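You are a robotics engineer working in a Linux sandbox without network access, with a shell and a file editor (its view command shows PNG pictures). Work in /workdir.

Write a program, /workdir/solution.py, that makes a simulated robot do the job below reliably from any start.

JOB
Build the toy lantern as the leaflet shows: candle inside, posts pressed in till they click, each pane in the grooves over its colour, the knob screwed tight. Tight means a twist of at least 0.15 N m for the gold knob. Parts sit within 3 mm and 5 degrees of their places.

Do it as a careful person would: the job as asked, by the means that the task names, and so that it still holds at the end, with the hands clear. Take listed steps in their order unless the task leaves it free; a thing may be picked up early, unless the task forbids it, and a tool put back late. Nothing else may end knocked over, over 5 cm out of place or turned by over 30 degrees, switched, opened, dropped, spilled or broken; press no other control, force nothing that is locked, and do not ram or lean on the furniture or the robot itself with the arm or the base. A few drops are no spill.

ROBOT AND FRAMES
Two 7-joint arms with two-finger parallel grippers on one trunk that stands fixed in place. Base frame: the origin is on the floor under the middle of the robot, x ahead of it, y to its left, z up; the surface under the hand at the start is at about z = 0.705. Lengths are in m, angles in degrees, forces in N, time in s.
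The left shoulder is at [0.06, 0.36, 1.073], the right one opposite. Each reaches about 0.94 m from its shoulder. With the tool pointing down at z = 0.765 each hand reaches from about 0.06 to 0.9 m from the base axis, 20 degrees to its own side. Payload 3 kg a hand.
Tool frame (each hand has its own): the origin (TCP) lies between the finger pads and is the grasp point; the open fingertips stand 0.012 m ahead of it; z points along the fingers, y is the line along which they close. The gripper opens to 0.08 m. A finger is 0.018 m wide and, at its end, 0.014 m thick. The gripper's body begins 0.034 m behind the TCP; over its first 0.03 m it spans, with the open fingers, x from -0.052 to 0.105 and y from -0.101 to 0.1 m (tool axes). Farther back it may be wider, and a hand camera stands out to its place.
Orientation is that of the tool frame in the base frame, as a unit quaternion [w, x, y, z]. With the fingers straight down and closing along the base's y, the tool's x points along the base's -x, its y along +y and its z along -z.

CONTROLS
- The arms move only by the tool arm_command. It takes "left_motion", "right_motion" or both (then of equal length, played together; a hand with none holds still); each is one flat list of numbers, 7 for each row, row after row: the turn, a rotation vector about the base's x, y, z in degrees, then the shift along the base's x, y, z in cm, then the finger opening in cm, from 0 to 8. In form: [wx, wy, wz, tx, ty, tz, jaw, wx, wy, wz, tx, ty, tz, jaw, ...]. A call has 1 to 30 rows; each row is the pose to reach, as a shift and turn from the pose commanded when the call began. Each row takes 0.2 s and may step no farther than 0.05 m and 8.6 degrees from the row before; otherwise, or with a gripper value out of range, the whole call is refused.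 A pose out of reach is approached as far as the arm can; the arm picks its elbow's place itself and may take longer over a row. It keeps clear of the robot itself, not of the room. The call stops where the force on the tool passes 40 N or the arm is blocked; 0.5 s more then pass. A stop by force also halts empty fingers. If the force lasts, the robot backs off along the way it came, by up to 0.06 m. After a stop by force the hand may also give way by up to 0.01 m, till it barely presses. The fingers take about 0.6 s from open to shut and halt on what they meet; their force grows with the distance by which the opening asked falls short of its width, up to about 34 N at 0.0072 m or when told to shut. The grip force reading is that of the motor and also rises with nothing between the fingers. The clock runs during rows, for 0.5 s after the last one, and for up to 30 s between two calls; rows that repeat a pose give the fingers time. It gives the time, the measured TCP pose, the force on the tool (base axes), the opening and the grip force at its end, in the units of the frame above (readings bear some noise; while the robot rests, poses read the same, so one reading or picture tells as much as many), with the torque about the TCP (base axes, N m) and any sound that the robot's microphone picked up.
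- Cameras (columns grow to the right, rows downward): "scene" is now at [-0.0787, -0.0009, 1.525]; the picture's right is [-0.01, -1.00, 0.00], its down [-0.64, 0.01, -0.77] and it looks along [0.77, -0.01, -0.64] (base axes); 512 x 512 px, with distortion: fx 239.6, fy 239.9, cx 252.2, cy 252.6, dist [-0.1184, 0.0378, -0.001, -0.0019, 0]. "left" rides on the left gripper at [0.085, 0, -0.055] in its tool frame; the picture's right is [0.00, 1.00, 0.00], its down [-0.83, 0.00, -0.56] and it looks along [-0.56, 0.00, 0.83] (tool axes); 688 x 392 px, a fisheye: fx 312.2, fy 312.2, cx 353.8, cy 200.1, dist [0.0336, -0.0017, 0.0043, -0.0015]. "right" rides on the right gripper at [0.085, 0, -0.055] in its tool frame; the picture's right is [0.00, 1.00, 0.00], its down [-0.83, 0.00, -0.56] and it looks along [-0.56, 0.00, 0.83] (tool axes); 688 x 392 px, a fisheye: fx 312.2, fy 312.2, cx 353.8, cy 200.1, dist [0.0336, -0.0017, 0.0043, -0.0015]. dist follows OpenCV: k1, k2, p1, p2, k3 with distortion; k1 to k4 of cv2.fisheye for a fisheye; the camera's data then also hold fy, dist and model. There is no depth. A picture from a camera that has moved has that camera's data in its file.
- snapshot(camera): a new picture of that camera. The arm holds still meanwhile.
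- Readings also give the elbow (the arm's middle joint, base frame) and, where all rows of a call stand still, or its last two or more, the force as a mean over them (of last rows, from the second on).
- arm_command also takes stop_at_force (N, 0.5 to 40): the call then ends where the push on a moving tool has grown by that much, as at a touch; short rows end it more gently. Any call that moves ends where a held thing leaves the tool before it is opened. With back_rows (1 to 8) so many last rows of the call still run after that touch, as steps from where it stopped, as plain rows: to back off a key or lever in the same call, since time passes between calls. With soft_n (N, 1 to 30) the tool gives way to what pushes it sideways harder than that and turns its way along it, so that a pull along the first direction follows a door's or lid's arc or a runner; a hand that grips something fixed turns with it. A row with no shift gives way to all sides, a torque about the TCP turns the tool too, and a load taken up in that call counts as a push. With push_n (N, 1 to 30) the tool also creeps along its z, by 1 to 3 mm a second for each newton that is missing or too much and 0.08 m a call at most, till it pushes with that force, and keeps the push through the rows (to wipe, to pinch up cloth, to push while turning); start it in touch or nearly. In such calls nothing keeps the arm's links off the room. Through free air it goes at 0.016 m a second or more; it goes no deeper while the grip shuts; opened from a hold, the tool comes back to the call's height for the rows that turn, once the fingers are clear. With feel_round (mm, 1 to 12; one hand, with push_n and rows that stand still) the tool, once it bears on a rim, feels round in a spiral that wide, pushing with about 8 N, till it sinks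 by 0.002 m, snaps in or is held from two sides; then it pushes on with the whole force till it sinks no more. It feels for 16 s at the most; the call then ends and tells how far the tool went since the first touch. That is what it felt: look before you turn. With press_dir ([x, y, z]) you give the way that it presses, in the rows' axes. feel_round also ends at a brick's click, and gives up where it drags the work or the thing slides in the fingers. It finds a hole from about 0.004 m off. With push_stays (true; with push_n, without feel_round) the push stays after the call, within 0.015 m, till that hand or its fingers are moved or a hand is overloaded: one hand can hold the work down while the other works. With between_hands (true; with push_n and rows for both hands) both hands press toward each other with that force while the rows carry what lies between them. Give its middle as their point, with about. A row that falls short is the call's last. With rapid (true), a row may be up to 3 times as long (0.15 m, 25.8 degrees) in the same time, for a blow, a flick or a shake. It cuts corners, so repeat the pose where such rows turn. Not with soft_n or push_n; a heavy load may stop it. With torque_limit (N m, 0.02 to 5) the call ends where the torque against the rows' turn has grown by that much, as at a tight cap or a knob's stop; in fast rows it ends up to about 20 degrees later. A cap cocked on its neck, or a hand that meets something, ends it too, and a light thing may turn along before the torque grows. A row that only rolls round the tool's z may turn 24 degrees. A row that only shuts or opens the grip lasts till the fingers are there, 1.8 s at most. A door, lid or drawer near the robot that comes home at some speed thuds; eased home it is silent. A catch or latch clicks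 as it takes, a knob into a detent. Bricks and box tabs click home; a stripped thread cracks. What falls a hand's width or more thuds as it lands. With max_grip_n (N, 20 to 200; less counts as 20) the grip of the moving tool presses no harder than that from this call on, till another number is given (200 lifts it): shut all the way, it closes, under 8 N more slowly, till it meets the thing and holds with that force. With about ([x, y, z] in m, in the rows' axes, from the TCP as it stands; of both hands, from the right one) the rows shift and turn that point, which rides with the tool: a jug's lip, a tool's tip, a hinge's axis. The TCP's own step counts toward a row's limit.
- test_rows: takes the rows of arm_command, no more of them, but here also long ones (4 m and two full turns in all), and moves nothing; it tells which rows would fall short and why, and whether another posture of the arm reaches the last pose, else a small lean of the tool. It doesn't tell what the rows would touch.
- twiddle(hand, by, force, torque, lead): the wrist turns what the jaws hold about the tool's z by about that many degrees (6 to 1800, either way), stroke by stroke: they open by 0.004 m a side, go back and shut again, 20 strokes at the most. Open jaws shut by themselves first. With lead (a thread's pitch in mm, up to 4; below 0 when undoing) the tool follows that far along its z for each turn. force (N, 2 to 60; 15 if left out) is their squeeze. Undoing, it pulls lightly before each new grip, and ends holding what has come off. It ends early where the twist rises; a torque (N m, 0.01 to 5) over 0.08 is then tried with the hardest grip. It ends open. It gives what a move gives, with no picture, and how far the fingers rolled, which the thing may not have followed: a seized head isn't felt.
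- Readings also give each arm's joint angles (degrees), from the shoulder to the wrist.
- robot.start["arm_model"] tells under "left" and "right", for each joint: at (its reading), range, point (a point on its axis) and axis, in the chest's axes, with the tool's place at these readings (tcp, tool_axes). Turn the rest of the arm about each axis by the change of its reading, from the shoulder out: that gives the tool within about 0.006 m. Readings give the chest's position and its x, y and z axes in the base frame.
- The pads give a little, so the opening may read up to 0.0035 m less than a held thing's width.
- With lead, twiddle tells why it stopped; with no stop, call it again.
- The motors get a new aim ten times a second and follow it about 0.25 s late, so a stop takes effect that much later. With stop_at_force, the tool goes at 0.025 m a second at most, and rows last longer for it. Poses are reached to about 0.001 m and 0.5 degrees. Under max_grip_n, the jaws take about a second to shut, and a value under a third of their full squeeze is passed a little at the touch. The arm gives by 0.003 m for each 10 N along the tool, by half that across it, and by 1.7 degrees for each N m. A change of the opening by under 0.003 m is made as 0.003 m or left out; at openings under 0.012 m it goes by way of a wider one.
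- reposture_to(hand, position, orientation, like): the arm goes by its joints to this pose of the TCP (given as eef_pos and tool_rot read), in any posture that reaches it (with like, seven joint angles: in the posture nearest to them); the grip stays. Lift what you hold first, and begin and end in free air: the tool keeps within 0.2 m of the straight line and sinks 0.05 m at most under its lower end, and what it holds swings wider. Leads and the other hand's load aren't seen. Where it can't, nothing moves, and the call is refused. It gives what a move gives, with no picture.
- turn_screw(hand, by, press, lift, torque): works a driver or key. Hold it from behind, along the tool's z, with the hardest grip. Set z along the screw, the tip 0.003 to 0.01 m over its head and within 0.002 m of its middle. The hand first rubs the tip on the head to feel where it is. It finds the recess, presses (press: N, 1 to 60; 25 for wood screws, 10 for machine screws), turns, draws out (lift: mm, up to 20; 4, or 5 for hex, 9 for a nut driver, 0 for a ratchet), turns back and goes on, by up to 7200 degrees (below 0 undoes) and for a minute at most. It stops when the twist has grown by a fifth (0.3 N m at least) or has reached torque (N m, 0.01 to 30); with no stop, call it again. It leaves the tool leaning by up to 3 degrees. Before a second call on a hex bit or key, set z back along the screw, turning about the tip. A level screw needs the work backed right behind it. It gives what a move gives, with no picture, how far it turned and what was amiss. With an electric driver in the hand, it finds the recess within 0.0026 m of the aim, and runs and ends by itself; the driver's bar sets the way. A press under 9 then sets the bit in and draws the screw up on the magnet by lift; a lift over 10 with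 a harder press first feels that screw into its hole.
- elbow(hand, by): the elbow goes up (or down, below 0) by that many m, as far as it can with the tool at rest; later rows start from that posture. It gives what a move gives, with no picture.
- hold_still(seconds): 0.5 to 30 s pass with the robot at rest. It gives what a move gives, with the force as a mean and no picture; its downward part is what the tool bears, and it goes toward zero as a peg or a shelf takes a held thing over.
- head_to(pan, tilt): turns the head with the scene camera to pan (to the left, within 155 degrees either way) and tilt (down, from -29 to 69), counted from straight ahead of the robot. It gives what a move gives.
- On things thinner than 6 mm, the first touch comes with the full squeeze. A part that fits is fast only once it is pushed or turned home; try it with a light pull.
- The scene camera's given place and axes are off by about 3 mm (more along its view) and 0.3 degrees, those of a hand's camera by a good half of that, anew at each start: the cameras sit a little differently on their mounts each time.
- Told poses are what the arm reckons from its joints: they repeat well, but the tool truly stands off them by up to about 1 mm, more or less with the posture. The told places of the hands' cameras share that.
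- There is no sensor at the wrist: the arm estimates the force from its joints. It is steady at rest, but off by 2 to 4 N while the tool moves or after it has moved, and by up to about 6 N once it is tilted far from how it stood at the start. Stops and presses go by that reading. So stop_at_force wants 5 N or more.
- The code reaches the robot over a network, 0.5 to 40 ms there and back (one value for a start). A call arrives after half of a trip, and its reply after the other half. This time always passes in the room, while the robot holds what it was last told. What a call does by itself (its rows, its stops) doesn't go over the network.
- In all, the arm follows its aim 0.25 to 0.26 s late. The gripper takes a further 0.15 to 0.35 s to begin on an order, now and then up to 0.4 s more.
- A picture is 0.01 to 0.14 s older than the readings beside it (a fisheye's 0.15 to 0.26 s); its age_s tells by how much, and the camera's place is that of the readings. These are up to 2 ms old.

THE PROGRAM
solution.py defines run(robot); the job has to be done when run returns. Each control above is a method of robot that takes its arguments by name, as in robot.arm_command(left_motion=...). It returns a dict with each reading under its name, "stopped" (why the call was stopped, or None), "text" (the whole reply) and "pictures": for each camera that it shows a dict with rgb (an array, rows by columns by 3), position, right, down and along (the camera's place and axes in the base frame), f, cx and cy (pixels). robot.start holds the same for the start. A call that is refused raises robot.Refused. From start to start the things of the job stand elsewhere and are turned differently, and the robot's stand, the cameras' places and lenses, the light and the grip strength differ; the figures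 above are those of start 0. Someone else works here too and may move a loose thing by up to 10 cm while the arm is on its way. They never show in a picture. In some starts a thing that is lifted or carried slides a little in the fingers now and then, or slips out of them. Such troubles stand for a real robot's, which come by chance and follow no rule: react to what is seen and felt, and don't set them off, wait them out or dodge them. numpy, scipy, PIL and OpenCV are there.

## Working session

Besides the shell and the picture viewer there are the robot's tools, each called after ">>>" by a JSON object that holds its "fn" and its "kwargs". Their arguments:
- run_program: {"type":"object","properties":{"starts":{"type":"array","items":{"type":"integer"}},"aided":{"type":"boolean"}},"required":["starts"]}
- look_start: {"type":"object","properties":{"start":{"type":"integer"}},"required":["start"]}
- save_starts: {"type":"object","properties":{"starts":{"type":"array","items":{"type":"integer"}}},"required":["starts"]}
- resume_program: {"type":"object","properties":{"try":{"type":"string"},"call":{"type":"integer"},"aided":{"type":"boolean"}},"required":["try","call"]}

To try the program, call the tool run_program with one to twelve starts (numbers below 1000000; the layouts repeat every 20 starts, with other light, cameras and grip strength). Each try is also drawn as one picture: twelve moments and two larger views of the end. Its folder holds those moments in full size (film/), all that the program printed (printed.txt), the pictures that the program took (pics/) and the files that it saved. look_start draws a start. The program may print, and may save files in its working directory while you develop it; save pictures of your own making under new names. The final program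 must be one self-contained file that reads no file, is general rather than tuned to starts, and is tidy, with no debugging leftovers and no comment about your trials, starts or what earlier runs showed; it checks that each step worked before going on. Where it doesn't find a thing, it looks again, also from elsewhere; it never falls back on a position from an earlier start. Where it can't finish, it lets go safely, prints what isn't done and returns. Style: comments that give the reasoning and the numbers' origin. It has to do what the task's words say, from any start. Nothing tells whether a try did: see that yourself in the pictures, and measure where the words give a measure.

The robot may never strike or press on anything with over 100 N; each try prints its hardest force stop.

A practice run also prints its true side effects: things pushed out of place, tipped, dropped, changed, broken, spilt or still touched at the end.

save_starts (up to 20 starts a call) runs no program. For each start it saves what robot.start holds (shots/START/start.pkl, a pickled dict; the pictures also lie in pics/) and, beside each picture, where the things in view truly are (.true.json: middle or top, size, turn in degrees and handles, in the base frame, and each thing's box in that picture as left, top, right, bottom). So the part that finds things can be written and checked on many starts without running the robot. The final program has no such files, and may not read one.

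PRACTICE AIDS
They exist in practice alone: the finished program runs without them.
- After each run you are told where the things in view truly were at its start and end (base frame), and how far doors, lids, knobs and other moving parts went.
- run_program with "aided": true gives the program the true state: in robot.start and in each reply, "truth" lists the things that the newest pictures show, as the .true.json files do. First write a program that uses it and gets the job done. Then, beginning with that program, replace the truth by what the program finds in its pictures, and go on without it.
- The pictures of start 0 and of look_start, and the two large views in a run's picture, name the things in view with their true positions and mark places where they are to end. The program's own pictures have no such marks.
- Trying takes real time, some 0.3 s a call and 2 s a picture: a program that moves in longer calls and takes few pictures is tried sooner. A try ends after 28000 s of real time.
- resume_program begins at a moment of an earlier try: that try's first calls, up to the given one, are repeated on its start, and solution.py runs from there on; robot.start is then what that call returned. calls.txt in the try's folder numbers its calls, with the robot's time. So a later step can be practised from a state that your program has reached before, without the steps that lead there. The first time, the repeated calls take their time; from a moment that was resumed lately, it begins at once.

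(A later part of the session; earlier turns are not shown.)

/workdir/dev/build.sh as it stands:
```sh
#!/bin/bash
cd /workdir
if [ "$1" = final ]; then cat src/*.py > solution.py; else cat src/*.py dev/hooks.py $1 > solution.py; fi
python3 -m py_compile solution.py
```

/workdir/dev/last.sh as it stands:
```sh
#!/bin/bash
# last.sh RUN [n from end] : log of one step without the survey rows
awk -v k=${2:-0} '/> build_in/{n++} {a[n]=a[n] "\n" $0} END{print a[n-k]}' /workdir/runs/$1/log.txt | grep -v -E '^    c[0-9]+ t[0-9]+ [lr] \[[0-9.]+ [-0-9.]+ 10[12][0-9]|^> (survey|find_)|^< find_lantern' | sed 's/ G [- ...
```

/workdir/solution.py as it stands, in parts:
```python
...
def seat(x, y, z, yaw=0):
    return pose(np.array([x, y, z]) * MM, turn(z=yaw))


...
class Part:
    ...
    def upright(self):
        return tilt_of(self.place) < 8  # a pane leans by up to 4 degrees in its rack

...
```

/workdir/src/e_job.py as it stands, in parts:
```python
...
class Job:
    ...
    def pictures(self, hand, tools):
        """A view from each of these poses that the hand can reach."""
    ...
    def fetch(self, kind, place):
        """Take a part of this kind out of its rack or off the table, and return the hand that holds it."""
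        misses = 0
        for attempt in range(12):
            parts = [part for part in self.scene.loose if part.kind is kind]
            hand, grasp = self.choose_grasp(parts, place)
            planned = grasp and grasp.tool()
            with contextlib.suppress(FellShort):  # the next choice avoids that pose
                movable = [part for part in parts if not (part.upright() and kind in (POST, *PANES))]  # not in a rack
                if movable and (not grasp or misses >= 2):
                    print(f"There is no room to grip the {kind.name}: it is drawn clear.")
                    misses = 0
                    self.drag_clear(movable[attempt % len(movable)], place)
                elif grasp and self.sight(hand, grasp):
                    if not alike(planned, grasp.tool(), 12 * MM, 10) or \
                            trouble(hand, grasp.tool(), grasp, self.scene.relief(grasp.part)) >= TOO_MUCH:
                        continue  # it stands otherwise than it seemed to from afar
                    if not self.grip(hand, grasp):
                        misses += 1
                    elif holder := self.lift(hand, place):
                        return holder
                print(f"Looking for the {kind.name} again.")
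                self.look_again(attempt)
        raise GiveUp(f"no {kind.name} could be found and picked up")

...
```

View /tmp/c2.png

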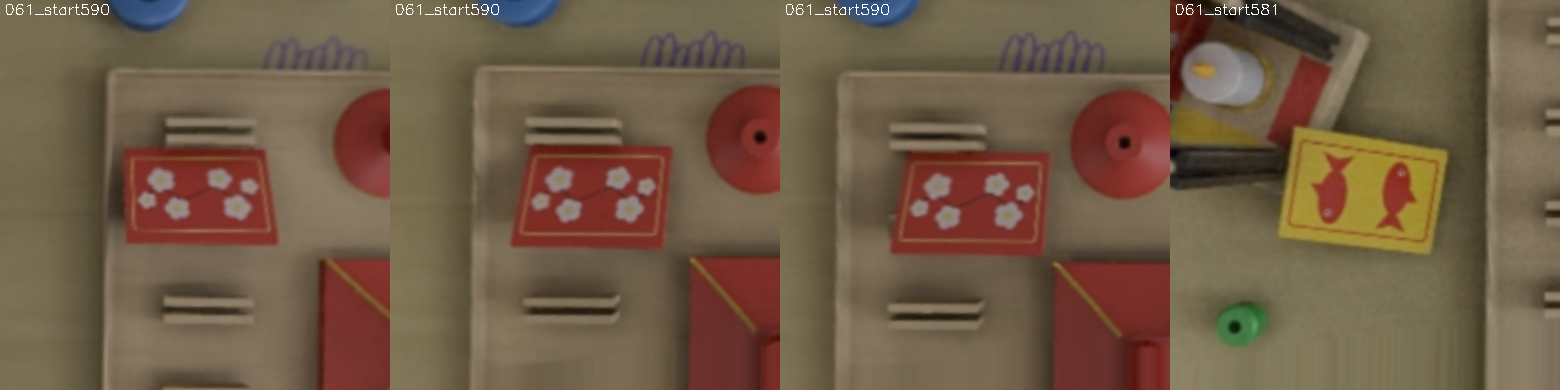

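```bash
cd /workdir; grep -n '> build_in' runs/061_start581/log.txt; W=330 dev/last.sh 061_start581 2 | grep -E '^(>|<|DROP)|refine|heard' | head -30;  W=300 dev/last.sh 061_start581 1 | head -48
```

```text
33:> build_in candle 
79:> build_in post 
123:> build_in post 
210:> build_in post 
256:> build_in post 
425:> build_in red pane 
507:> build_in red pane 
807:> build_in red pane 
> build_in red pane 
> fetch red pane 
> sight right red pane
   refine red pane [86] [610.4 -359.8 709.6 -0.0 1.5 89.7] d [1.0 -0.1 -0.1 -0.3 0.0 -0.5] 0.94
   refine red pane [86, 87] [610.2 -359.6 708.6 0.0 1.8 89.6] d [0.2 0.2 -1.0 0.4 -0.0 -0.0] 0.91
< sight True 
> grip right red pane
< grip True 
> lift right 
DROP red pane at row 3 of 4
    c415 t662 r [651.6 -259.1 953.8 -0.1 2.2 89.7] F -1.1 0.2 0.4 w 12.2  ['heard: thud'] T[79, 3, 191] tilt 41
> trace right red pane 
< find_parts False red pane[730.4 -360.7 709.9 0.0 1.4 89.8] red pane[671.9 -360.9 709.8 -0.0 2.4 90.2] yellow pane[550.0 -360.9 709.5 -0.0 1.8 90.1] square roof[583.7 -503.0 709.9 0.0 0.0 -0.0] bead[535.1 -122.7 704.7 0.0 0.0 0.0] round roof[715.4 -470.2 705.9 0.0 0.0 0.0] knob[613.0 63.9 709.7 0.0 0.0 0.0] trays 2
> fetch red pane 
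> sight right red pane
   refine red pane [96] [731.7 -360.1 709.5 0.0 1.7 89.5] d [0.6 -1.3 -0.3 0.3 -0.0 -0.3] 0.95
   refine red pane [96, 97] [730.7 -360.6 710.3 0.0 2.0 89.3] d [-0.5 1.0 0.7 0.4 -0.0 -0.2] 0.89
< sight True 
> grip right red pane
< grip True 
> lift right 
> aim right 
> enter right 
< enter True 
> press_home right 
< press_home True 
> let_go right
> trace right red pane 
> inspect right red pane 
< inspect 0.1 

> build_in red pane 
> fetch red pane 
> sight right red pane
    c471 t757 r [678.5 -363.7 882.7 1.5 1.8 54.9] F -0.7 2.8 1.0 w 22.0   
   refine red pane [101] [675.3 -356.4 705.5 1.1 2.4 90.0] d [4.4 -3.6 -4.2 0.0 -1.2 -0.2] 0.82
   fit sight [101] [675.4 -356.4 705.5 1.1 2.4 90.0] d [0.0 -0.1 -0.0 -0.0 -0.0 0.0] 0.80
    c474 t758 r [679.6 -358.4 883.2 0.7 2.5 90.1] F -0.8 1.7 2.7 w 22.0   
    c475 t762 r [680.9 -358.0 831.9 1.2 2.3 90.0] F -0.8 -0.2 1.1 w 22.0   
   refine red pane [101, 102] [670.8 -358.6 709.1 1.2 4.4 89.9] d [-2.1 4.7 3.4 1.9 -0.0 -0.1] 0.68
   fit sight [102] [670.8 -359.0 708.9 1.2 4.4 89.7] d [-0.4 -0.0 -0.2 0.0 -0.0 -0.1] 0.68
    c478 t762 r [680.1 -359.8 835.1 1.1 4.3 89.6] F -1.2 2.5 1.4 w 22.0   
    c479 t764 r [680.0 -360.6 833.9 1.1 4.3 90.0] F 0.5 1.3 1.7 w 22.0   
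   refine red pane [102, 103] [670.8 -359.5 709.7 1.2 4.4 89.6] d [-0.9 0.0 0.6 0.0 -0.0 -0.2] 0.69
   fit sight [103] [670.8 -359.3 709.4 1.2 4.4 89.5] d [0.2 -0.0 -0.2 -0.0 0.0 -0.1] 0.70
< sight True 
> grip right red pane
    c481 t765 r [680.1 -361.7 828.9 1.6 4.7 89.4] F -0.6 1.1 2.5 w 22.0   
    c482 t767 r [676.6 -360.8 792.0 1.0 4.4 89.6] F -4.4 0.4 7.5 w 22.4   
    c483 t773 r [677.7 -361.1 796.1 0.7 5.3 89.6] F -1.3 0.3 15.0 w 15.6   
    c484 t775 r [677.0 -361.0 797.8 0.5 6.3 89.5] F -1.4 1.3 1.6 w 22.4   
    c485 t776 r [680.7 -360.4 825.8 1.1 4.3 89.6] F -0.2 -0.1 3.3 w 22.4   
< grip False 
< find_parts False red pane[671.8 -360.4 714.1 0.6 6.4 -90.3] yellow pane[551.8 -360.2 709.4 -0.0 -0.1 89.8] square roof[584.5 -502.4 709.6 0.0 0.0 -0.3] bead[535.1 -122.7 704.8 0.0 0.0 0.0] round roof[715.0 -469.5 709.4 0.0 0.0 0.0] knob[613.1 63.6 709.7 0.0 0.0 0.0] trays 2
> sight right red pane
    c511 t831 r [687.9 -368.8 887.9 4.3 4.9 54.7] F 0.5 1.8 2.6 w 22.0   
   refine red pane [112] [673.1 -357.7 710.1 0.6 6.7 -90.1] d [-2.7 1.7 -3.8 -0.3 -0.0 0.1] 0.80
   fit sight [112] [673.1 -357.7 710.4 0.6 6.7 -90.1] d [0.1 -0.0 0.2 0.0 -0.0 -0.0] 0.83
    c514 t832 r [688.0 -358.9 888.1 0.7 7.1 89.8] F -0.2 -0.4 3.4 w 22.0   
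    c515 t836 r [688.1 -358.8 834.9 0.7 6.5 89.6] F -0.8 0.3 3.0 w 22.0   
   refine red pane [112, 113] [671.5 -359.1 711.7 0.6 7.1 -90.9] d [1.4 -1.7 1.3 -0.4 0.0 -0.8] 0.72
   fit sight [113] [671.4 -359.1 711.6 0.6 7.1 -90.8] d [0.1 -0.1 -0.1 -0.0 -0.0 0.1] 0.72
< sight True 
> grip right red pane
    c517 t837 r [685.3 -359.8 829.8 0.3 7.0 89.2] F -0.2 0.8 2.8 w 22.0   
    c518 t839 r [681.4 -360.0 791.4 0.8 7.1 89.2] F -0.5 0.1 2.4 w 22.0   
    c519 t844 r [681.2 -360.3 794.4 0.8 8.2 89.1] F -2.9 1.5 10.0 w 15.2   
    c520 t846 r [681.0 -360.2 793.5 0.6 8.4 89.3] F -0.5 1.1 2.3 w 21.7   
    c521 t848 r [687.9 -360.0 832.5 0.9 7.2 89.4] F -0.6 -0.7 2.1 w 21.7   
< grip False 
< find_parts False red pane[611.3 -339.0 726.1 0.3 47.6 -89.3]FALLEN yellow pane[552.8 -360.4 709.8 -0.0 -0.4 89.9] square roof[586.4 -504.8 707.0 0.0 0.0 -0.1] bead[535.3 -122.6 704.9 0.0 0.0 0.0] round roof[715.3 -469.2 710.0 0.0 0.0 0.0] knob[612.9 63.8 709.7 0.0 0.0 0.0] trays 2
> study red pane
    c551 t908 r [647.6 -338.1 881.1 -0.2 0.0 79.9] F 0.3 1.4 3.3 w 79.8   
    c554 t910 r [647.2 -338.9 882.2 0.1 0.0 20.1] F -1.0 0.9 1.6 w 79.8   
    c557 t913 r [647.1 -339.8 882.0 -0.1 -0.1 -40.2] F 0.3 -0.5 1.9 w 79.8   
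   refine red pane [122, 123, 124] [612.1 -337.8 725.3 0.6 47.2 -90.9] d [-1.2 1.1 0.1 0.4 0.5 -1.8] 0.68
< study True 
> drag_clear red pane 
```

```bash
cd /workdir; W=150 dev/last.sh 061_start581 | awk '/> sight left/{n++} n>=1' | grep -v -E '^< find_parts' | head -75; W=260 dev/last.sh 061_start581 | grep '< find_parts' | cut -c1-150 | head -8
```

```text
> sight left red pane
    c874 t1470 l [507.4 145.6 949.7 8.6 7.1 -98.7] F 0.5 -0.2 0.1 w 79.8   
    c875 t1473 l [543.4 -70.3 896.5 14.4 0.3 -175.5] F 0.7 0.1 -0.4 w 79.8   
    c877 t1474 l [543.6 -34.2 896.6 14.7 0.2 -175.6] F -1.2 -0.5 -1.3 w 79.8   
    c878 t1477 l [544.3 -32.8 818.2 14.9 0.2 -175.5] F 1.2 -0.2 0.6 w 79.8   
    c879 t1481 l [543.9 -33.0 754.9 14.7 -0.2 -175.6] F -0.7 -0.1 -0.2 w 79.8   
< sight True 
> grip left red pane
    c880 t1482 l [544.0 -31.8 749.5 14.8 0.3 -175.0] F 1.1 -1.2 0.2 w 79.8   
    c881 t1484 l [543.9 -27.4 730.4 14.8 0.2 -175.5] F 0.7 -0.6 0.1 w 79.8 row 6 (left hand): TOUCH  
    c882 t1485 l [543.8 -27.4 730.5 14.8 0.2 -175.5] F 0.3 -1.4 -0.9 w 0.0   
    c883 t1486 l [543.9 -27.5 730.6 14.8 0.2 -175.5] F 0.3 -0.8 -0.6 w 80.2   
    c884 t1488 l [544.1 -34.1 755.1 14.8 0.1 -175.5] F -0.8 0.0 -0.2 w 80.2   
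< grip False 
    c886 t1491 l [507.0 166.0 941.7 8.2 7.0 -98.5] F -0.1 -1.0 -0.1 w 80.2   
> study yellow pane
    c917 t1552 r [625.7 -210.0 881.7 -0.1 -0.1 79.7] F 0.4 0.8 2.7 w 79.8   
    c920 t1555 r [625.5 -211.2 882.7 -0.1 0.1 19.9] F -0.5 2.5 3.2 w 79.8   
    c923 t1558 r [625.4 -210.8 881.8 0.3 0.0 -40.1] F 0.8 -0.1 4.1 w 79.8   
   refine yellow pane [212, 213, 214] [618.5 -256.0 707.7 13.1 -4.0 169.9] d [-0.2 -1.4 1.0 0.8 -0.2 -0.9] 0.93
< study True 
> sight right red pane
    c926 t1561 r [558.4 -394.2 887.9 -4.5 -4.0 38.8] F -1.5 0.4 3.9 w 21.7   
   refine red pane [215] [565.9 -410.3 710.0 -6.0 -0.2 3.7] d [0.0 0.0 0.0 0.0 0.0 0.0] 0.00
   fit sight [215] [565.9 -410.3 710.0 -6.0 -0.2 3.7] d [0.0 0.0 0.0 0.0 0.0 0.0] 0.00
< sight False 
> study red pane
    c953 t1615 r [499.6 -9.5 882.7 -0.1 0.3 79.9] F -0.2 -0.2 3.8 w 79.4   
    c956 t1618 r [500.0 -9.4 882.2 -0.1 -0.1 20.0] F 1.3 0.0 2.7 w 79.4   
    c959 t1620 r [500.6 -9.5 882.1 0.0 0.1 -40.2] F 1.5 0.0 3.9 w 79.4   
   refine red pane [224, 225, 226] [467.7 -44.2 712.0 -0.0 0.0 136.9] d [0.5 0.0 1.1 0.0 -0.7 0.0] 0.46
< study True 
> study yellow pane
    c962 t1625 r [624.7 -209.9 882.4 -0.1 -0.2 79.9] F -1.8 1.0 4.5 w 79.4   
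    c965 t1628 r [624.9 -211.1 882.5 0.0 -0.1 20.2] F 0.4 1.0 3.5 w 79.4   
    c968 t1631 r [625.0 -210.4 882.6 0.1 -0.3 -40.1] F 0.1 -0.7 3.0 w 79.4   
   refine yellow pane [227, 228, 229] [634.4 -162.1 731.1 -163.4 28.8 169.9] d [-1.0 2.6 -0.8 0.3 0.4 1.5] 0.95
< study True 
> sight left red pane
    c973 t1637 l [497.7 -11.6 881.7 -0.0 0.4 46.7] F 0.1 -0.9 2.4 w 80.2   
    c975 t1638 l [497.2 -12.6 881.8 -0.2 -0.2 46.6] F -0.8 -0.7 0.8 w 80.2   
    c976 t1641 l [498.2 -11.6 804.7 -0.2 -0.2 46.6] F -1.2 2.2 0.5 w 80.2   
    c977 t1645 l [497.8 -12.1 740.9 0.3 -0.1 47.2] F -0.9 0.9 0.7 w 80.2   
< sight True 
> grip left red pane
    c978 t1646 l [497.4 -12.5 735.5 -0.2 0.4 47.2] F -0.2 0.7 0.9 w 80.2   
    c979 t1647 l [497.6 -11.8 718.9 -0.2 -0.1 46.7] F -0.4 -0.8 0.6 w 80.2   
    c980 t1649 l [497.6 -11.8 719.0 0.2 -0.2 46.7] F -0.3 -0.2 0.2 w 71.4   
< grip True 
> lift left 
    c981 t1650 l [497.6 -11.8 743.2 0.2 -0.2 46.7] F -1.7 0.1 -1.2 w 71.4   T[-3, -1, 0] tilt 79
> hand_on left 
    c983 t1653 l [479.6 195.5 955.5 -3.4 6.4 24.1] F 0.1 -0.2 0.4 w 0.0 row 10 (left hand): the held thing left the tool ['heard: thud, thud, thud'] 
    c984 t1654 l [479.0 194.8 955.6 -3.2 6.3 24.0] F -0.4 0.0 0.9 w 22.0   
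> trace left red pane 
> study yellow pane
    c1012 t1709 r [625.0 -210.2 883.1 0.2 0.5 79.7] F -0.7 0.7 3.5 w 79.4   
    c1015 t1712 r [625.3 -210.3 882.9 0.0 0.0 20.0] F -0.6 1.4 3.4 w 79.4   
    c1018 t1715 r [625.4 -210.1 882.2 -0.1 0.1 -39.9] F 1.5 -0.7 3.8 w 79.4   
   refine yellow pane [238, 239, 240] [618.4 -256.0 707.2 13.3 -4.4 169.9] d [-0.5 -2.3 0.4 0.3 -0.3 -1.4] 0.95
< study True 
> fetch red pane 
> study yellow pane
    c1045 t1769 r [625.7 -210.2 883.0 -0.4 0.1 79.7] F -0.1 0.4 3.0 w 79.4   
    c1048 t1772 r [625.9 -210.9 881.9 -0.1 -0.1 20.0] F -0.4 0.6 1.7 w 79.4   
    c1051 t1774 r [625.6 -210.0 883.1 0.1 -0.0 -40.0] F -0.3 -0.9 3.7 w 79.4   
   refine yellow pane [249, 250, 251] [618.4 -255.9 707.2 13.8 -4.0 170.0] d [-0.1 -2.1 0.6 -0.1 -0.3 -0.9] 0.96
< study True 
> study yellow pane
    c1082 t1833 r [625.5 -209.2 882.5 -0.1 0.2 79.7] F -0.7 0.8 2.2 w 79.4   
    c1085 t1836 r [624.9 -210.7 882.4 0.0 -0.2 20.4] F 0.8 -0.6 3.5 w 79.4   
    c1088 t1839 r [625.1 -210.2 882.2 0.3 0.0 -40.2] F 0.6 1.5 3.2 w 79.4   
   refine yellow pane [260, 261, 262] [618.3 -255.6 707.9 13.1 -3.9 170.0] d [-0.6 -1.3 0.9 1.5 -0.2 -1.7] 0.93
< study True 
> study yellow pane
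< find_parts True red pane[605.9 -294.1 723.5 -4.2 1.6 95.4]FALLEN yellow pane[617.8 -257.2 708.3 14.2 -3.2 170.5]FALLEN square roof[590.1 -472.9 708.
< find_parts True red pane[460.5 -30.8 715.6 16.1 0.4 94.6]FALLEN yellow pane[617.7 -256.7 708.4 14.8 -2.5 170.5]FALLEN square roof[590.8 -474.9 707.0
< find_parts True red pane[565.9 -410.3 710.0 -6.0 -0.2 3.7] yellow pane[618.1 -257.2 708.7 14.0 -3.2 170.4]FALLEN square roof[589.7 -472.9 710.1 0.0 
< find_parts True red pane[467.3 -45.3 712.0 -0.0 0.0 137.6]FALLEN yellow pane[633.1 -163.4 733.4 -163.5 26.8 170.6]FALLEN square roof[590.0 -472.4 71
< find_parts False yellow pane[617.8 -256.9 709.3 13.9 -3.0 170.5]FALLEN square roof[590.2 -472.8 708.2 0.0 0.0 -1.2] bead[535.6 -122.6 704.8 0.0 0.0 
< find_parts False yellow pane[618.1 -256.9 709.0 13.8 -3.1 170.5]FALLEN square roof[589.8 -472.4 710.3 0.0 0.0 -1.2] bead[535.5 -122.8 705.0 0.0 0.0 
< find_parts False yellow pane[617.5 -256.7 708.9 14.9 -2.4 170.5]FALLEN square roof[590.6 -475.0 707.0 0.0 0.0 -0.9] bead[535.5 -122.4 705.0 0.0 0.0 
< find_parts True red pane[565.6 -412.8 709.7 -6.7 0.1 -1.3] yellow pane[618.0 -256.7 709.2 13.6 -2.9 170.3]FALLEN square roof[589.8 -472.5 710.0 0.0 
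```

```bash
cd /workdir; cat src/a_geom.py
```

```text
import contextlib
import functools
import itertools

import cv2
import numpy as np
from scipy.spatial import ConvexHull
from scipy.spatial.transform import Rotation

MM = 0.001
UP = np.array([0.0, 0.0, 1.0])
DOWN = np.diag([-1.0, 1.0, -1.0])  # the tool's axes with the fingers down, closing along y
TABLE_Z = 0.705
WOOD = (0.13, 0.36)  # log ratios red/green and green/blue of table and trays, against the gripper's grey
CAMERA_IN_TOOL = np.array([0.085, 0.0, -0.055])


# ---------------------------------------------------------------- poses (4 x 4 matrices)

def turn(x=0.0, y=0.0, z=0.0):
    """Rotation matrix of a rotation vector given in degrees."""
    return cv2.Rodrigues(np.radians([x, y, z]).astype(float))[0]


def turn_of(rotation):
    """Rotation vector, in degrees, of a rotation matrix."""
    return Rotation.from_matrix(rotation).as_rotvec(degrees=True)


def pose(position=(0, 0, 0), rotation=np.eye(3)):
    matrix = np.eye(4)
    matrix[:3, :3] = rotation
    matrix[:3, 3] = position
    return matrix


def nudge(six):
    """Pose of three shifts (m) and three turns (degrees)."""
    return pose(six[:3], turn(*six[3:]))


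def inverse(matrix):
    return pose(-matrix[:3, :3].T @ matrix[:3, 3], matrix[:3, :3].T)


def carry(matrix, points):
    return np.asarray(points, float) @ matrix[:3, :3].T + matrix[:3, 3]


def shifted(matrix, shift):
    """The pose moved along the base's axes."""
    return pose(matrix[:3, 3] + shift, matrix[:3, :3])


def yaw_of(matrix):
    return np.degrees(np.arctan2(matrix[1, 0], matrix[0, 0]))


def tilt_of(matrix):
    return np.degrees(np.arccos(np.clip(matrix[2, 2], -1, 1)))


def apart(one, other):
    """The distance between two poses, seen from above."""
    return np.linalg.norm((one - other)[:2, 3])


def alike(one, other, distance, degrees=np.inf):
    change = inverse(one) @ other
    return np.linalg.norm(change[:3, 3]) < distance and np.linalg.norm(turn_of(change[:3, :3])) < degrees


def wrap(angle, period=360.0):
    return (angle + period / 2) % period - period / 2


def unit(vector):
    vector = np.asarray(vector, float)
    return vector / (np.linalg.norm(vector, axis=-1, keepdims=True) + 1e-12)


# ---------------------------------------------------------------- shapes

class Piece:
    """A convex piece of one colour, from its corner points in mm."""

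    def __init__(self, colour, points):
        self.colour = colour
        self.points = np.asarray(points, float) * MM
        self.faces = np.unique(ConvexHull(self.points).equations.round(9), axis=0)

    def distance(self, points):
        """How far points lie outside the piece (below 0: inside); too short off its corners."""
        return (points @ self.faces[:, :3].T + self.faces[:, 3]).max(axis=-1)

    def blocks(self, eye, points, margin, beyond):
        """Which sight lines from eye to points pass through the piece, grown by margin.

        With beyond, a hit behind the point counts too."""
        normals = self.faces[:, :3]
        slack = margin - self.faces[:, 3] - normals @ eye
        rate = (points - eye) @ normals.T
        reach = slack / np.where(np.abs(rate) < 1e-12, 1e-12, rate)
        enter = np.where(rate < 0, reach, 0).max(axis=1)
        leave = np.where(rate >= 0, reach, np.inf).min(axis=1)
        return (enter < leave) & (beyond | (enter < 1))


def box(colour, xs, ys, zs):
    return Piece(colour, [(x, y, z) for x in xs for y in ys for z in zs])


def lathe(colour, *rings):
    """A round piece through the given (radius, height) rings."""
    angles = np.linspace(0, 2 * np.pi, 32, endpoint=False)
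    return Piece(colour, [(r * np.cos(a), r * np.sin(a), z) for r, z in rings for a in angles])


def fingers(opening):
    """The gripper's body, drawn generously, and both fingers in the tool frame, as things that hide the view."""
    pieces = [box("hand", (-52, 45), (-101, 101), (-64, -34))]
    for side in (-1, 1):
        y = opening / MM / 2
        pieces.append(box("hand", (-10, 10), (side * (y - 1), side * (y + 15)), (-12, 12.5)))
        pieces.append(Piece("hand", [(x, side * (y + dy), z) for x in (-12, 12) for dy, z in
                                     ((5, -8), (16, -2), (22, -36), (48, -36), (42, -20))]))
    return pieces


# ---------------------------------------------------------------- pictures

def ramp(value, low, high):
    return np.clip((value - low) / (high - low), 0, 1)


class View:
    """One picture of a hand's camera, with the lens and the camera's told place."""

    def __init__(self, picture, opening, mount):
        axes = np.array([picture["right"], picture["down"], picture["along"]], float).T
        self.told = pose(picture["position"], Rotation.from_matrix(axes).as_matrix())
        self.focal = np.array([picture["f"], picture["fy"]], float)
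        self.centre = np.array([picture["cx"], picture["cy"]], float)
        self.lens = np.array(picture["dist"], float)
        self.set_mount(mount)
        self.tool = self.told @ inverse(TOLD_MOUNT)
        self.hand = [(piece, self.tool) for piece in fingers(opening)]
        # The gripper's grey body fills the two lower corners of every picture: dividing by it
        # takes out exposure and colour cast.
        rgb = picture["rgb"].astype(np.float32) + 2
        grey = np.median(np.concatenate([rgb[-14:-2, 30:70], rgb[-14:-2, -58:-28]], 1), (0, 1))
        self.rgb = cv2.GaussianBlur(rgb / grey.astype(np.float32), (0, 0), 0.6)
        self.rgb *= self.tint()
        self.masks = {}

    def tint(self):
        """The factors that give the table's wood its usual colour: a window's light may fall on it
        and not on the gripper."""
        steps = np.linspace(-0.25, 0.25, 41)
        points = np.dstack(np.meshgrid(self.eye[0] + steps, self.eye[1] + steps, [TABLE_Z])).reshape(-1, 3)
        pixels = self.project(points)
        logs = np.log(sample(self.rgb, pixels[None])[0][self.within(pixels) & ~self.hidden(points, ())])
        off = -np.diff(logs, axis=1) - WOOD
        off = off[(np.linalg.norm(off, axis=1) < 0.3) & (logs.max(axis=1) > -1.1)]
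        red, blue = np.median(off, axis=0) if len(off) > 50 else (0, 0)
        return np.exp([-red, 0, blue]).astype(np.float32)

    def set_mount(self, mount):
        self.camera = self.told @ nudge(mount)
        self.eye = self.camera[:3, 3]

    def mask(self, colour):
        """How much (0 to 1) each pixel is of this colour.

        The limits, in log ratios, run halfway between the wood and each paint."""
        if colour not in self.masks:
            logs = np.log(cv2.GaussianBlur(self.rgb, (0, 0), 0.7))
            rg, gb = logs[..., 0] - logs[..., 1], logs[..., 1] - logs[..., 2]
            light = logs.max(axis=2)
            lit = ramp(light, -1.7, -1.3)
            if colour == "red":
                mask = ramp(rg - 0.6 * gb, 0.12, 0.32) * lit
            elif colour == "yellow":
                mask = ramp(gb, 0.58, 0.78) * ramp(rg, -0.15, 0) * ramp(rg, 0.75, 0.55) * lit
            elif colour == "green":
                mask = ramp(rg, -0.2, -0.45) * ramp(gb, 0.15, 0.35) * lit
            elif colour == "white":
                mask = ramp(gb + rg, 0.40, 0.27) * ramp(gb, -0.3, -0.15) * ramp(light, -1, -0.7)
            elif colour == "black":  # darker and bluer than all round it: shaded wood is as dark as a post's glossy side
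                around = cv2.morphologyEx(light, cv2.MORPH_CLOSE, np.ones((61, 61)))
                mask = ramp(around - light - gb, -0.15, 1.1) * ramp(np.hypot(rg, gb), 1.0, 0.75)
            else:  # a pane: red and yellow, the one printed on the other
                mask = np.maximum(self.mask("red"), ramp(gb + rg, 0.85, 1.05) * ramp(rg, -0.15, 0) * lit)
            self.masks[colour] = mask.astype(np.float32)
        return self.masks[colour]

    def project(self, points, camera=None):
        """Pixels of base-frame points (cv2.fisheye's model)."""
        camera = self.camera if camera is None else camera
        local = (np.asarray(points, float) - camera[:3, 3]) @ camera[:3, :3]
        radius = np.hypot(local[..., 0], local[..., 1]) + 1e-12
        angle = np.minimum(np.arctan2(radius, local[..., 2]), 1.5)
        bent = angle * np.polyval([*self.lens[::-1], 1], angle ** 2)
        return local[..., :2] * (bent / radius)[..., None] * self.focal + self.centre

    def within(self, pixels, border=4):
        """Which pixels lie in the picture and inside the lens's dark rim (1.08 f from the middle)."""
        height, width = self.rgb.shape[:2]
        inside = (pixels > border).all(-1) & (pixels < np.array([width, height]) - 1 - border).all(-1)
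        return inside & (np.linalg.norm((pixels - self.centre) / self.focal, axis=-1) < 1.08)

    def hidden(self, points, others, colour=None):
        """Which points are hidden by the hand or other pieces, or lie before their own colour."""
        result = np.zeros(len(points), bool)
        for piece, place in [*self.hand, *others]:
            back = inverse(place)
            same = piece.colour == colour or (colour == "pane" and piece.colour == "red")
            result |= piece.blocks(carry(back, self.eye), carry(back, points), 0.5 * MM, same)
        return result


def sample(image, pixels):
    pixels = pixels.astype(np.float32)
    return cv2.remap(image, pixels[..., 0], pixels[..., 1], cv2.INTER_LINEAR,
                     borderMode=cv2.BORDER_REPLICATE)


# The hand cameras look 34.17 degrees (0.5617 : 0.8273) off the tool's z, toward the fingers.
TOLD_MOUNT = pose(CAMERA_IN_TOOL, turn(y=-34.17) @ turn(z=90))


# ---------------------------------------------------------------- fitting shapes to pictures

def outline(view, piece, place, spacing=3.0):
    """Points on the piece's outline (own frame), their pixels and outward directions."""
    world = carry(place, piece.points)
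    sight = unit(world - view.eye)
    ahead = unit(sight.mean(axis=0))
    across = unit(np.cross(ahead, view.camera[:3, 1]))
    flat = sight @ np.array([across, np.cross(ahead, across)]).T / np.maximum(sight @ ahead, 0.05)[:, None]
    ring = cv2.convexHull((flat * 1000).astype(np.float32), returnPoints=False)[:, 0]
    ring = np.append(ring, ring[0])
    along = np.append(0, np.cumsum(np.linalg.norm(np.diff(sight[ring], axis=0), axis=1)))
    stops = np.linspace(0, along[-1], int(np.clip(along[-1] * view.focal[0] / spacing, 12, 150)), endpoint=False)
    edge = np.searchsorted(along, stops, side="right") - 1
    share = ((stops - along[edge]) / np.diff(along)[edge])[:, None]
    start, end = piece.points[ring[edge]], piece.points[ring[edge + 1]]
    points = start + share * (end - start)
    pixels = view.project(carry(place, points))
    tangent = unit(view.project(carry(place, points + 0.01 * (end - start))) - pixels)
    normal = tangent[:, ::-1] * [1, -1]
    inward = view.project(carry(place, points + 0.01 * (piece.points.mean(axis=0) - points))) - pixels
    normal *= -np.sign((normal * inward).sum(axis=1))[:, None]
    return points, pixels, normal


def match_edges(view, shape, place, reach, others):
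    """For each visible outline point, the nearby pixel where its colour really ends."""
    found = []
    steps = np.arange(-reach - 3.5, reach + 3.6, 0.5)
    for piece in shape:
        if piece.colour is None:
            continue
        points, pixels, normal = outline(view, piece, place)
        rest = [(other, place) for other in shape if other is not piece]
        keep = view.within(pixels) & ~view.hidden(carry(place, points), [*rest, *others], piece.colour)
        if not keep.any():
            continue
        points, pixels, normal = points[keep], pixels[keep], normal[keep]
        line = pixels[:, None] + steps[:, None] * normal[:, None]
        side = (normal[:, ::-1] * [1, -1])[:, None]
        colours = sum(sample(view.rgb, line + k * side) for k in (-1, 0, 1)) / 3
        inside = sample(view.mask(piece.colour), line)
        slope = np.linalg.norm(colours[:, 2:] - colours[:, :-2], axis=2)[:, 5:-5]
        own = np.maximum(inside[:, 1:-13], inside[:, 4:-10])
        beyond = np.minimum(inside[:, 10:-4], inside[:, 13:-1])
        peak = (slope[:, 1:-1] >= slope[:, :-2]) & (slope[:, 1:-1] > slope[:, 2:])
        change = np.maximum(own - beyond, 0)
        merit = peak * change * slope[:, 1:-1] * np.exp(-0.7 * (steps[7:-7] / reach) ** 2)
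        rows, best = np.arange(len(points)), merit.argmax(axis=1)
        before, top, after = (slope[rows, best + k] for k in range(3))
        fine = np.clip(0.5 * (before - after) / np.minimum(before - 2 * top + after, -1e-9), -1, 1)
        offset = steps[7:-7][best] + 0.5 * fine
        good = (merit[rows, best] > 0) & (change[rows, best] > 0.3)
        found.append(np.column_stack([points, pixels + offset[:, None] * normal, normal, good]))
    return np.concatenate(found) if found else np.zeros((0, 8))


def misses(view, edges, place, camera=None):
    """Distances in pixels, across the outline, from the model's points to the edges found."""
    return ((view.project(carry(place, edges[:, :3]), camera) - edges[:, 3:5]) * edges[:, 5:7]).sum(axis=1)


def robust_solve(residuals, x, spread, scale):
    """Gauss-Newton with Cauchy weights; spread is each unknown's expected size (0 fixes it).

    Neighbouring edge points err together, so each counts as if it were 1 px uncertain."""
    free = np.flatnonzero(spread)
    x = x.copy()
    for _ in range(4):
        now = residuals(x)
        slopes = np.column_stack([(residuals(x + 1e-3 * spread * (np.arange(len(x)) == k)) - now) * 1e3
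                                  for k in free])
        weighted = slopes.T / (1 + (now / scale) ** 2)
        x[free] -= spread[free] * np.linalg.solve(weighted @ slopes + np.eye(len(free)),
                                                  weighted @ now + x[free] / spread[free])
    return x


def fit(shape, guess, views, spread, reaches=(12, 6, 3, 2), others=()):
    """Refine a pose on the pictures' edges. Returns it with the share of the outline that fits.

    spread: how far the guess may be off along (mm) and about (degrees) the part's own axes."""
    spread = np.array(spread, float) * [MM, MM, MM, 1, 1, 1]
    x = np.zeros(6)
    for reach in reaches:
        every = [match_edges(view, shape, guess @ nudge(x), reach, others) for view in views]
        edges = [each[each[:, 7] > 0] for each in every]
        if sum(map(len, edges)) < 8:
            return guess, 0.0

        def residuals(six):
            place = guess @ nudge(six)
            return np.concatenate([misses(view, each, place) for view, each in zip(views, edges)])

        x = robust_solve(residuals, x, spread, reach / 4)
    return guess @ nudge(x), (np.abs(residuals(x)) < 1.2).sum() / sum(map(len, every))


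# ---------------------------------------------------------------- searching

GRID = 4 * MM  # three to four pixels in the pictures taken from survey height
TABLE_CELLS = np.arange(0.20, 0.86, GRID), np.arange(-0.66, 0.70, GRID)


def sighted(view, known):
    """The pixels that show neither the lens's rim nor the gripper nor one of the known pieces."""
    height, width = view.rgb.shape[:2]
    free = view.within(np.dstack(np.meshgrid(np.arange(width), np.arange(height))), 1).astype(np.float32)
    for piece, place in [*view.hand, *known]:
        cv2.fillPoly(free, [outline(view, piece, place)[1].round().astype(np.int32)], 0)
    return free


def cast(views, colour, heights, known=()):
    """How much of this colour the views show, in the mean, in each cell over the table at these heights."""
    cells = np.dstack(np.meshgrid(*TABLE_CELLS, [0.0], indexing="ij")).reshape(*map(len, TABLE_CELLS), 3)
    total, seen = np.zeros((2, *cells.shape[:2], len(heights)), np.float32)
    for view in views:
        clear = sighted(view, known)
        for level, height in enumerate(heights):
            pixels = view.project(cells + height * UP)
            weight = sample(clear, pixels)
            total[..., level] += weight * sample(view.mask(colour), pixels)
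            seen[..., level] += weight
    return total / np.maximum(seen, 1)


def candidates(shape, views, height, rotations, count, known=()):
    """The poses at this height that look most like the shape, best first.

    The views' colours are cast onto level slices through the shape; a pose scores by how much
    more of the right colour lies inside the shape than in a band round it."""
    steps = np.arange(-24, 25) * GRID  # wide enough for the square roof's corners
    stencil = np.dstack(np.meshgrid(steps, steps, [0.0], indexing="ij")).reshape(49, 49, 3)
    scores = np.zeros((len(rotations), *map(len, TABLE_CELLS)), np.float32)
    colours = {piece.colour for piece in shape} - {None}
    for colour in colours:
        pieces = [piece for piece in shape if piece.colour == colour]
        tall = np.concatenate([piece.points for piece in pieces]) @ rotations[0][2]
        levels = np.linspace(tall.min(), tall.max(), int(np.clip(np.ptp(tall) / (6 * MM), 1, 5)) + 2)[1:-1]
        slices = np.moveaxis(cast(views, colour, height + levels, known), 2, 0)
        for score, rotation in zip(scores, rotations):
            gap = np.array([np.min([piece.distance((stencil + level * UP) @ rotation) for piece in pieces], axis=0)
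                            for level in levels])
            inside, band = gap < 1.5 * MM, (gap > 4 * MM) & (gap < 12 * MM)
            for picture, kernel in zip(slices, inside / inside.sum() - band / band.sum()):
                score += cv2.filter2D(picture, -1, kernel / len(colours), borderType=cv2.BORDER_CONSTANT)
    best, which = scores.max(axis=0), scores.argmax(axis=0)
    peaks = np.argwhere((best == cv2.dilate(best, np.ones((11, 11)))) & (best > 0.08))
    peaks = sorted(map(tuple, peaks), key=lambda peak: -best[peak])[:count]
    return [pose([TABLE_CELLS[0][i], TABLE_CELLS[1][j], height], rotations[which[i, j]]) for i, j in peaks]


def tumbled(piece, now, before, count):
    """Like candidates, for a block at any tilt and up to 0.14 m over the table.

    now and before are views, each with the pieces known in them. Only other colour counts, and only where
    it is new. Of 2000 random turns one lies within about 8 degrees of the block's."""
    margin = 24  # cells, enough for half a pane's diagonal and its band
    now, before = (cast(views, piece.colour, TABLE_Z + GRID * np.arange(35), known) ** 2 for views, known in (now, before))
    volume = np.pad(np.maximum(now - before, 0), margin)
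    seeds = 2 * np.argwhere(cv2.blur(volume, (5, 5))[::2, ::2, ::2] > 0.15)
    centres = np.array([TABLE_CELLS[0][0], TABLE_CELLS[1][0], TABLE_Z]) + (seeds - margin) * GRID
    middle, half = piece.points.mean(axis=0), np.ptp(piece.points, axis=0) / 2
    random = np.random.default_rng(0)
    points = random.uniform(-1, 1, (4000, 3)) * (half + 12 * MM)
    points = points[(np.abs(points) > half - 10 * MM).sum(axis=1) > 1]  # near the edges: a print covers the middle
    gap = piece.distance(points + middle)
    points = np.concatenate([points[gap < 0][:50], points[gap > 6 * MM][:70]])
    weights = np.repeat([1 / 50, -1 / 70], [50, 70]).astype(np.float32)
    strides = np.array(volume.strides) // volume.itemsize
    rotations = Rotation.from_quat(random.normal(size=(2000, 4))).as_matrix()
    scores = np.array([volume.take((seeds @ strides)[:, None] + (points @ each.T / GRID).round().astype(int) @ strides)
                       @ weights for each in rotations])
    best, which, places = scores.max(axis=0), scores.argmax(axis=0), []
    while len(places) < count and best.max(initial=0) > 0.08:
        seed = best.argmax()
        places.append(pose(centres[seed], rotations[which[seed]]) @ pose(-middle))
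        best[np.linalg.norm(centres - centres[seed], axis=1) < 15 * MM] = 0
    return places
```

```bash
cd /workdir; python3 - <<'EOF'
p='src/a_geom.py'; s=open(p).read()
doc='''"""Builds the toy lantern in the leaflet's order: candle, posts, panes, square roof, bead, round roof, knob.

The hand cameras survey the table, and every part is located by fitting its outline to the pictures.
For each step the hand and grasp are chosen that have most room, both at the part and at its seat. The
lantern and the grip are measured anew on the way, the part is felt into place, and a last look checks
that it sits. A part that was moved or has dropped is sought again, drawn clear of what is in the
fingers' way and, if it has toppled, passed to the other hand to bring it upright.
"""
'''
open(p,'w').write(doc+s)
p='src/e_job.py'; s=open(p).read()
s=s.replace('''print(f"There is no room to grip the {kind.name}: it is drawn clear.")''','''print(f"The {kind.name} can't be gripped where it is: trying to draw it clear.")''')
open(p,'w').write(s)
EOF
dev/build.sh final; awk 'length>130' solution.py | wc -l; grep -n -i -E "open\(|start [0-9]|trial|run [0-9]|debug|truth|TODO|pickle|import os" solution.py; python3 -m pyflakes solution.py 2>&1 | head; wc solution.py; cp solution.py old/solution_062.py
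```

```text
0
1093:        self.todo, self.built = list(STEPS), []
1103:        if self.todo[0][0] in PANES:
1104:            return next((step for step in self.todo if step[0] in PANES and step[0] in standing), self.todo[0])
1105:        return self.todo[0]
1108:        self.todo = [step for step in self.todo if step[1] is not place]
1113:        return sum(each is kind for each, _ in self.todo)
1231:        kinds = dict.fromkeys(kind.twins[0] for kind, _ in self.todo)
1234:        return len(self.trays) == 2 and not any(self.lacks(kind) for kind, _ in self.todo)
1905:        while self.scene.todo:
1923:        missing = ", ".join(kind.name for kind, _ in job.scene.todo)
python3.13: No module named pyflakes
  1925  13191 101540 solution.py
```

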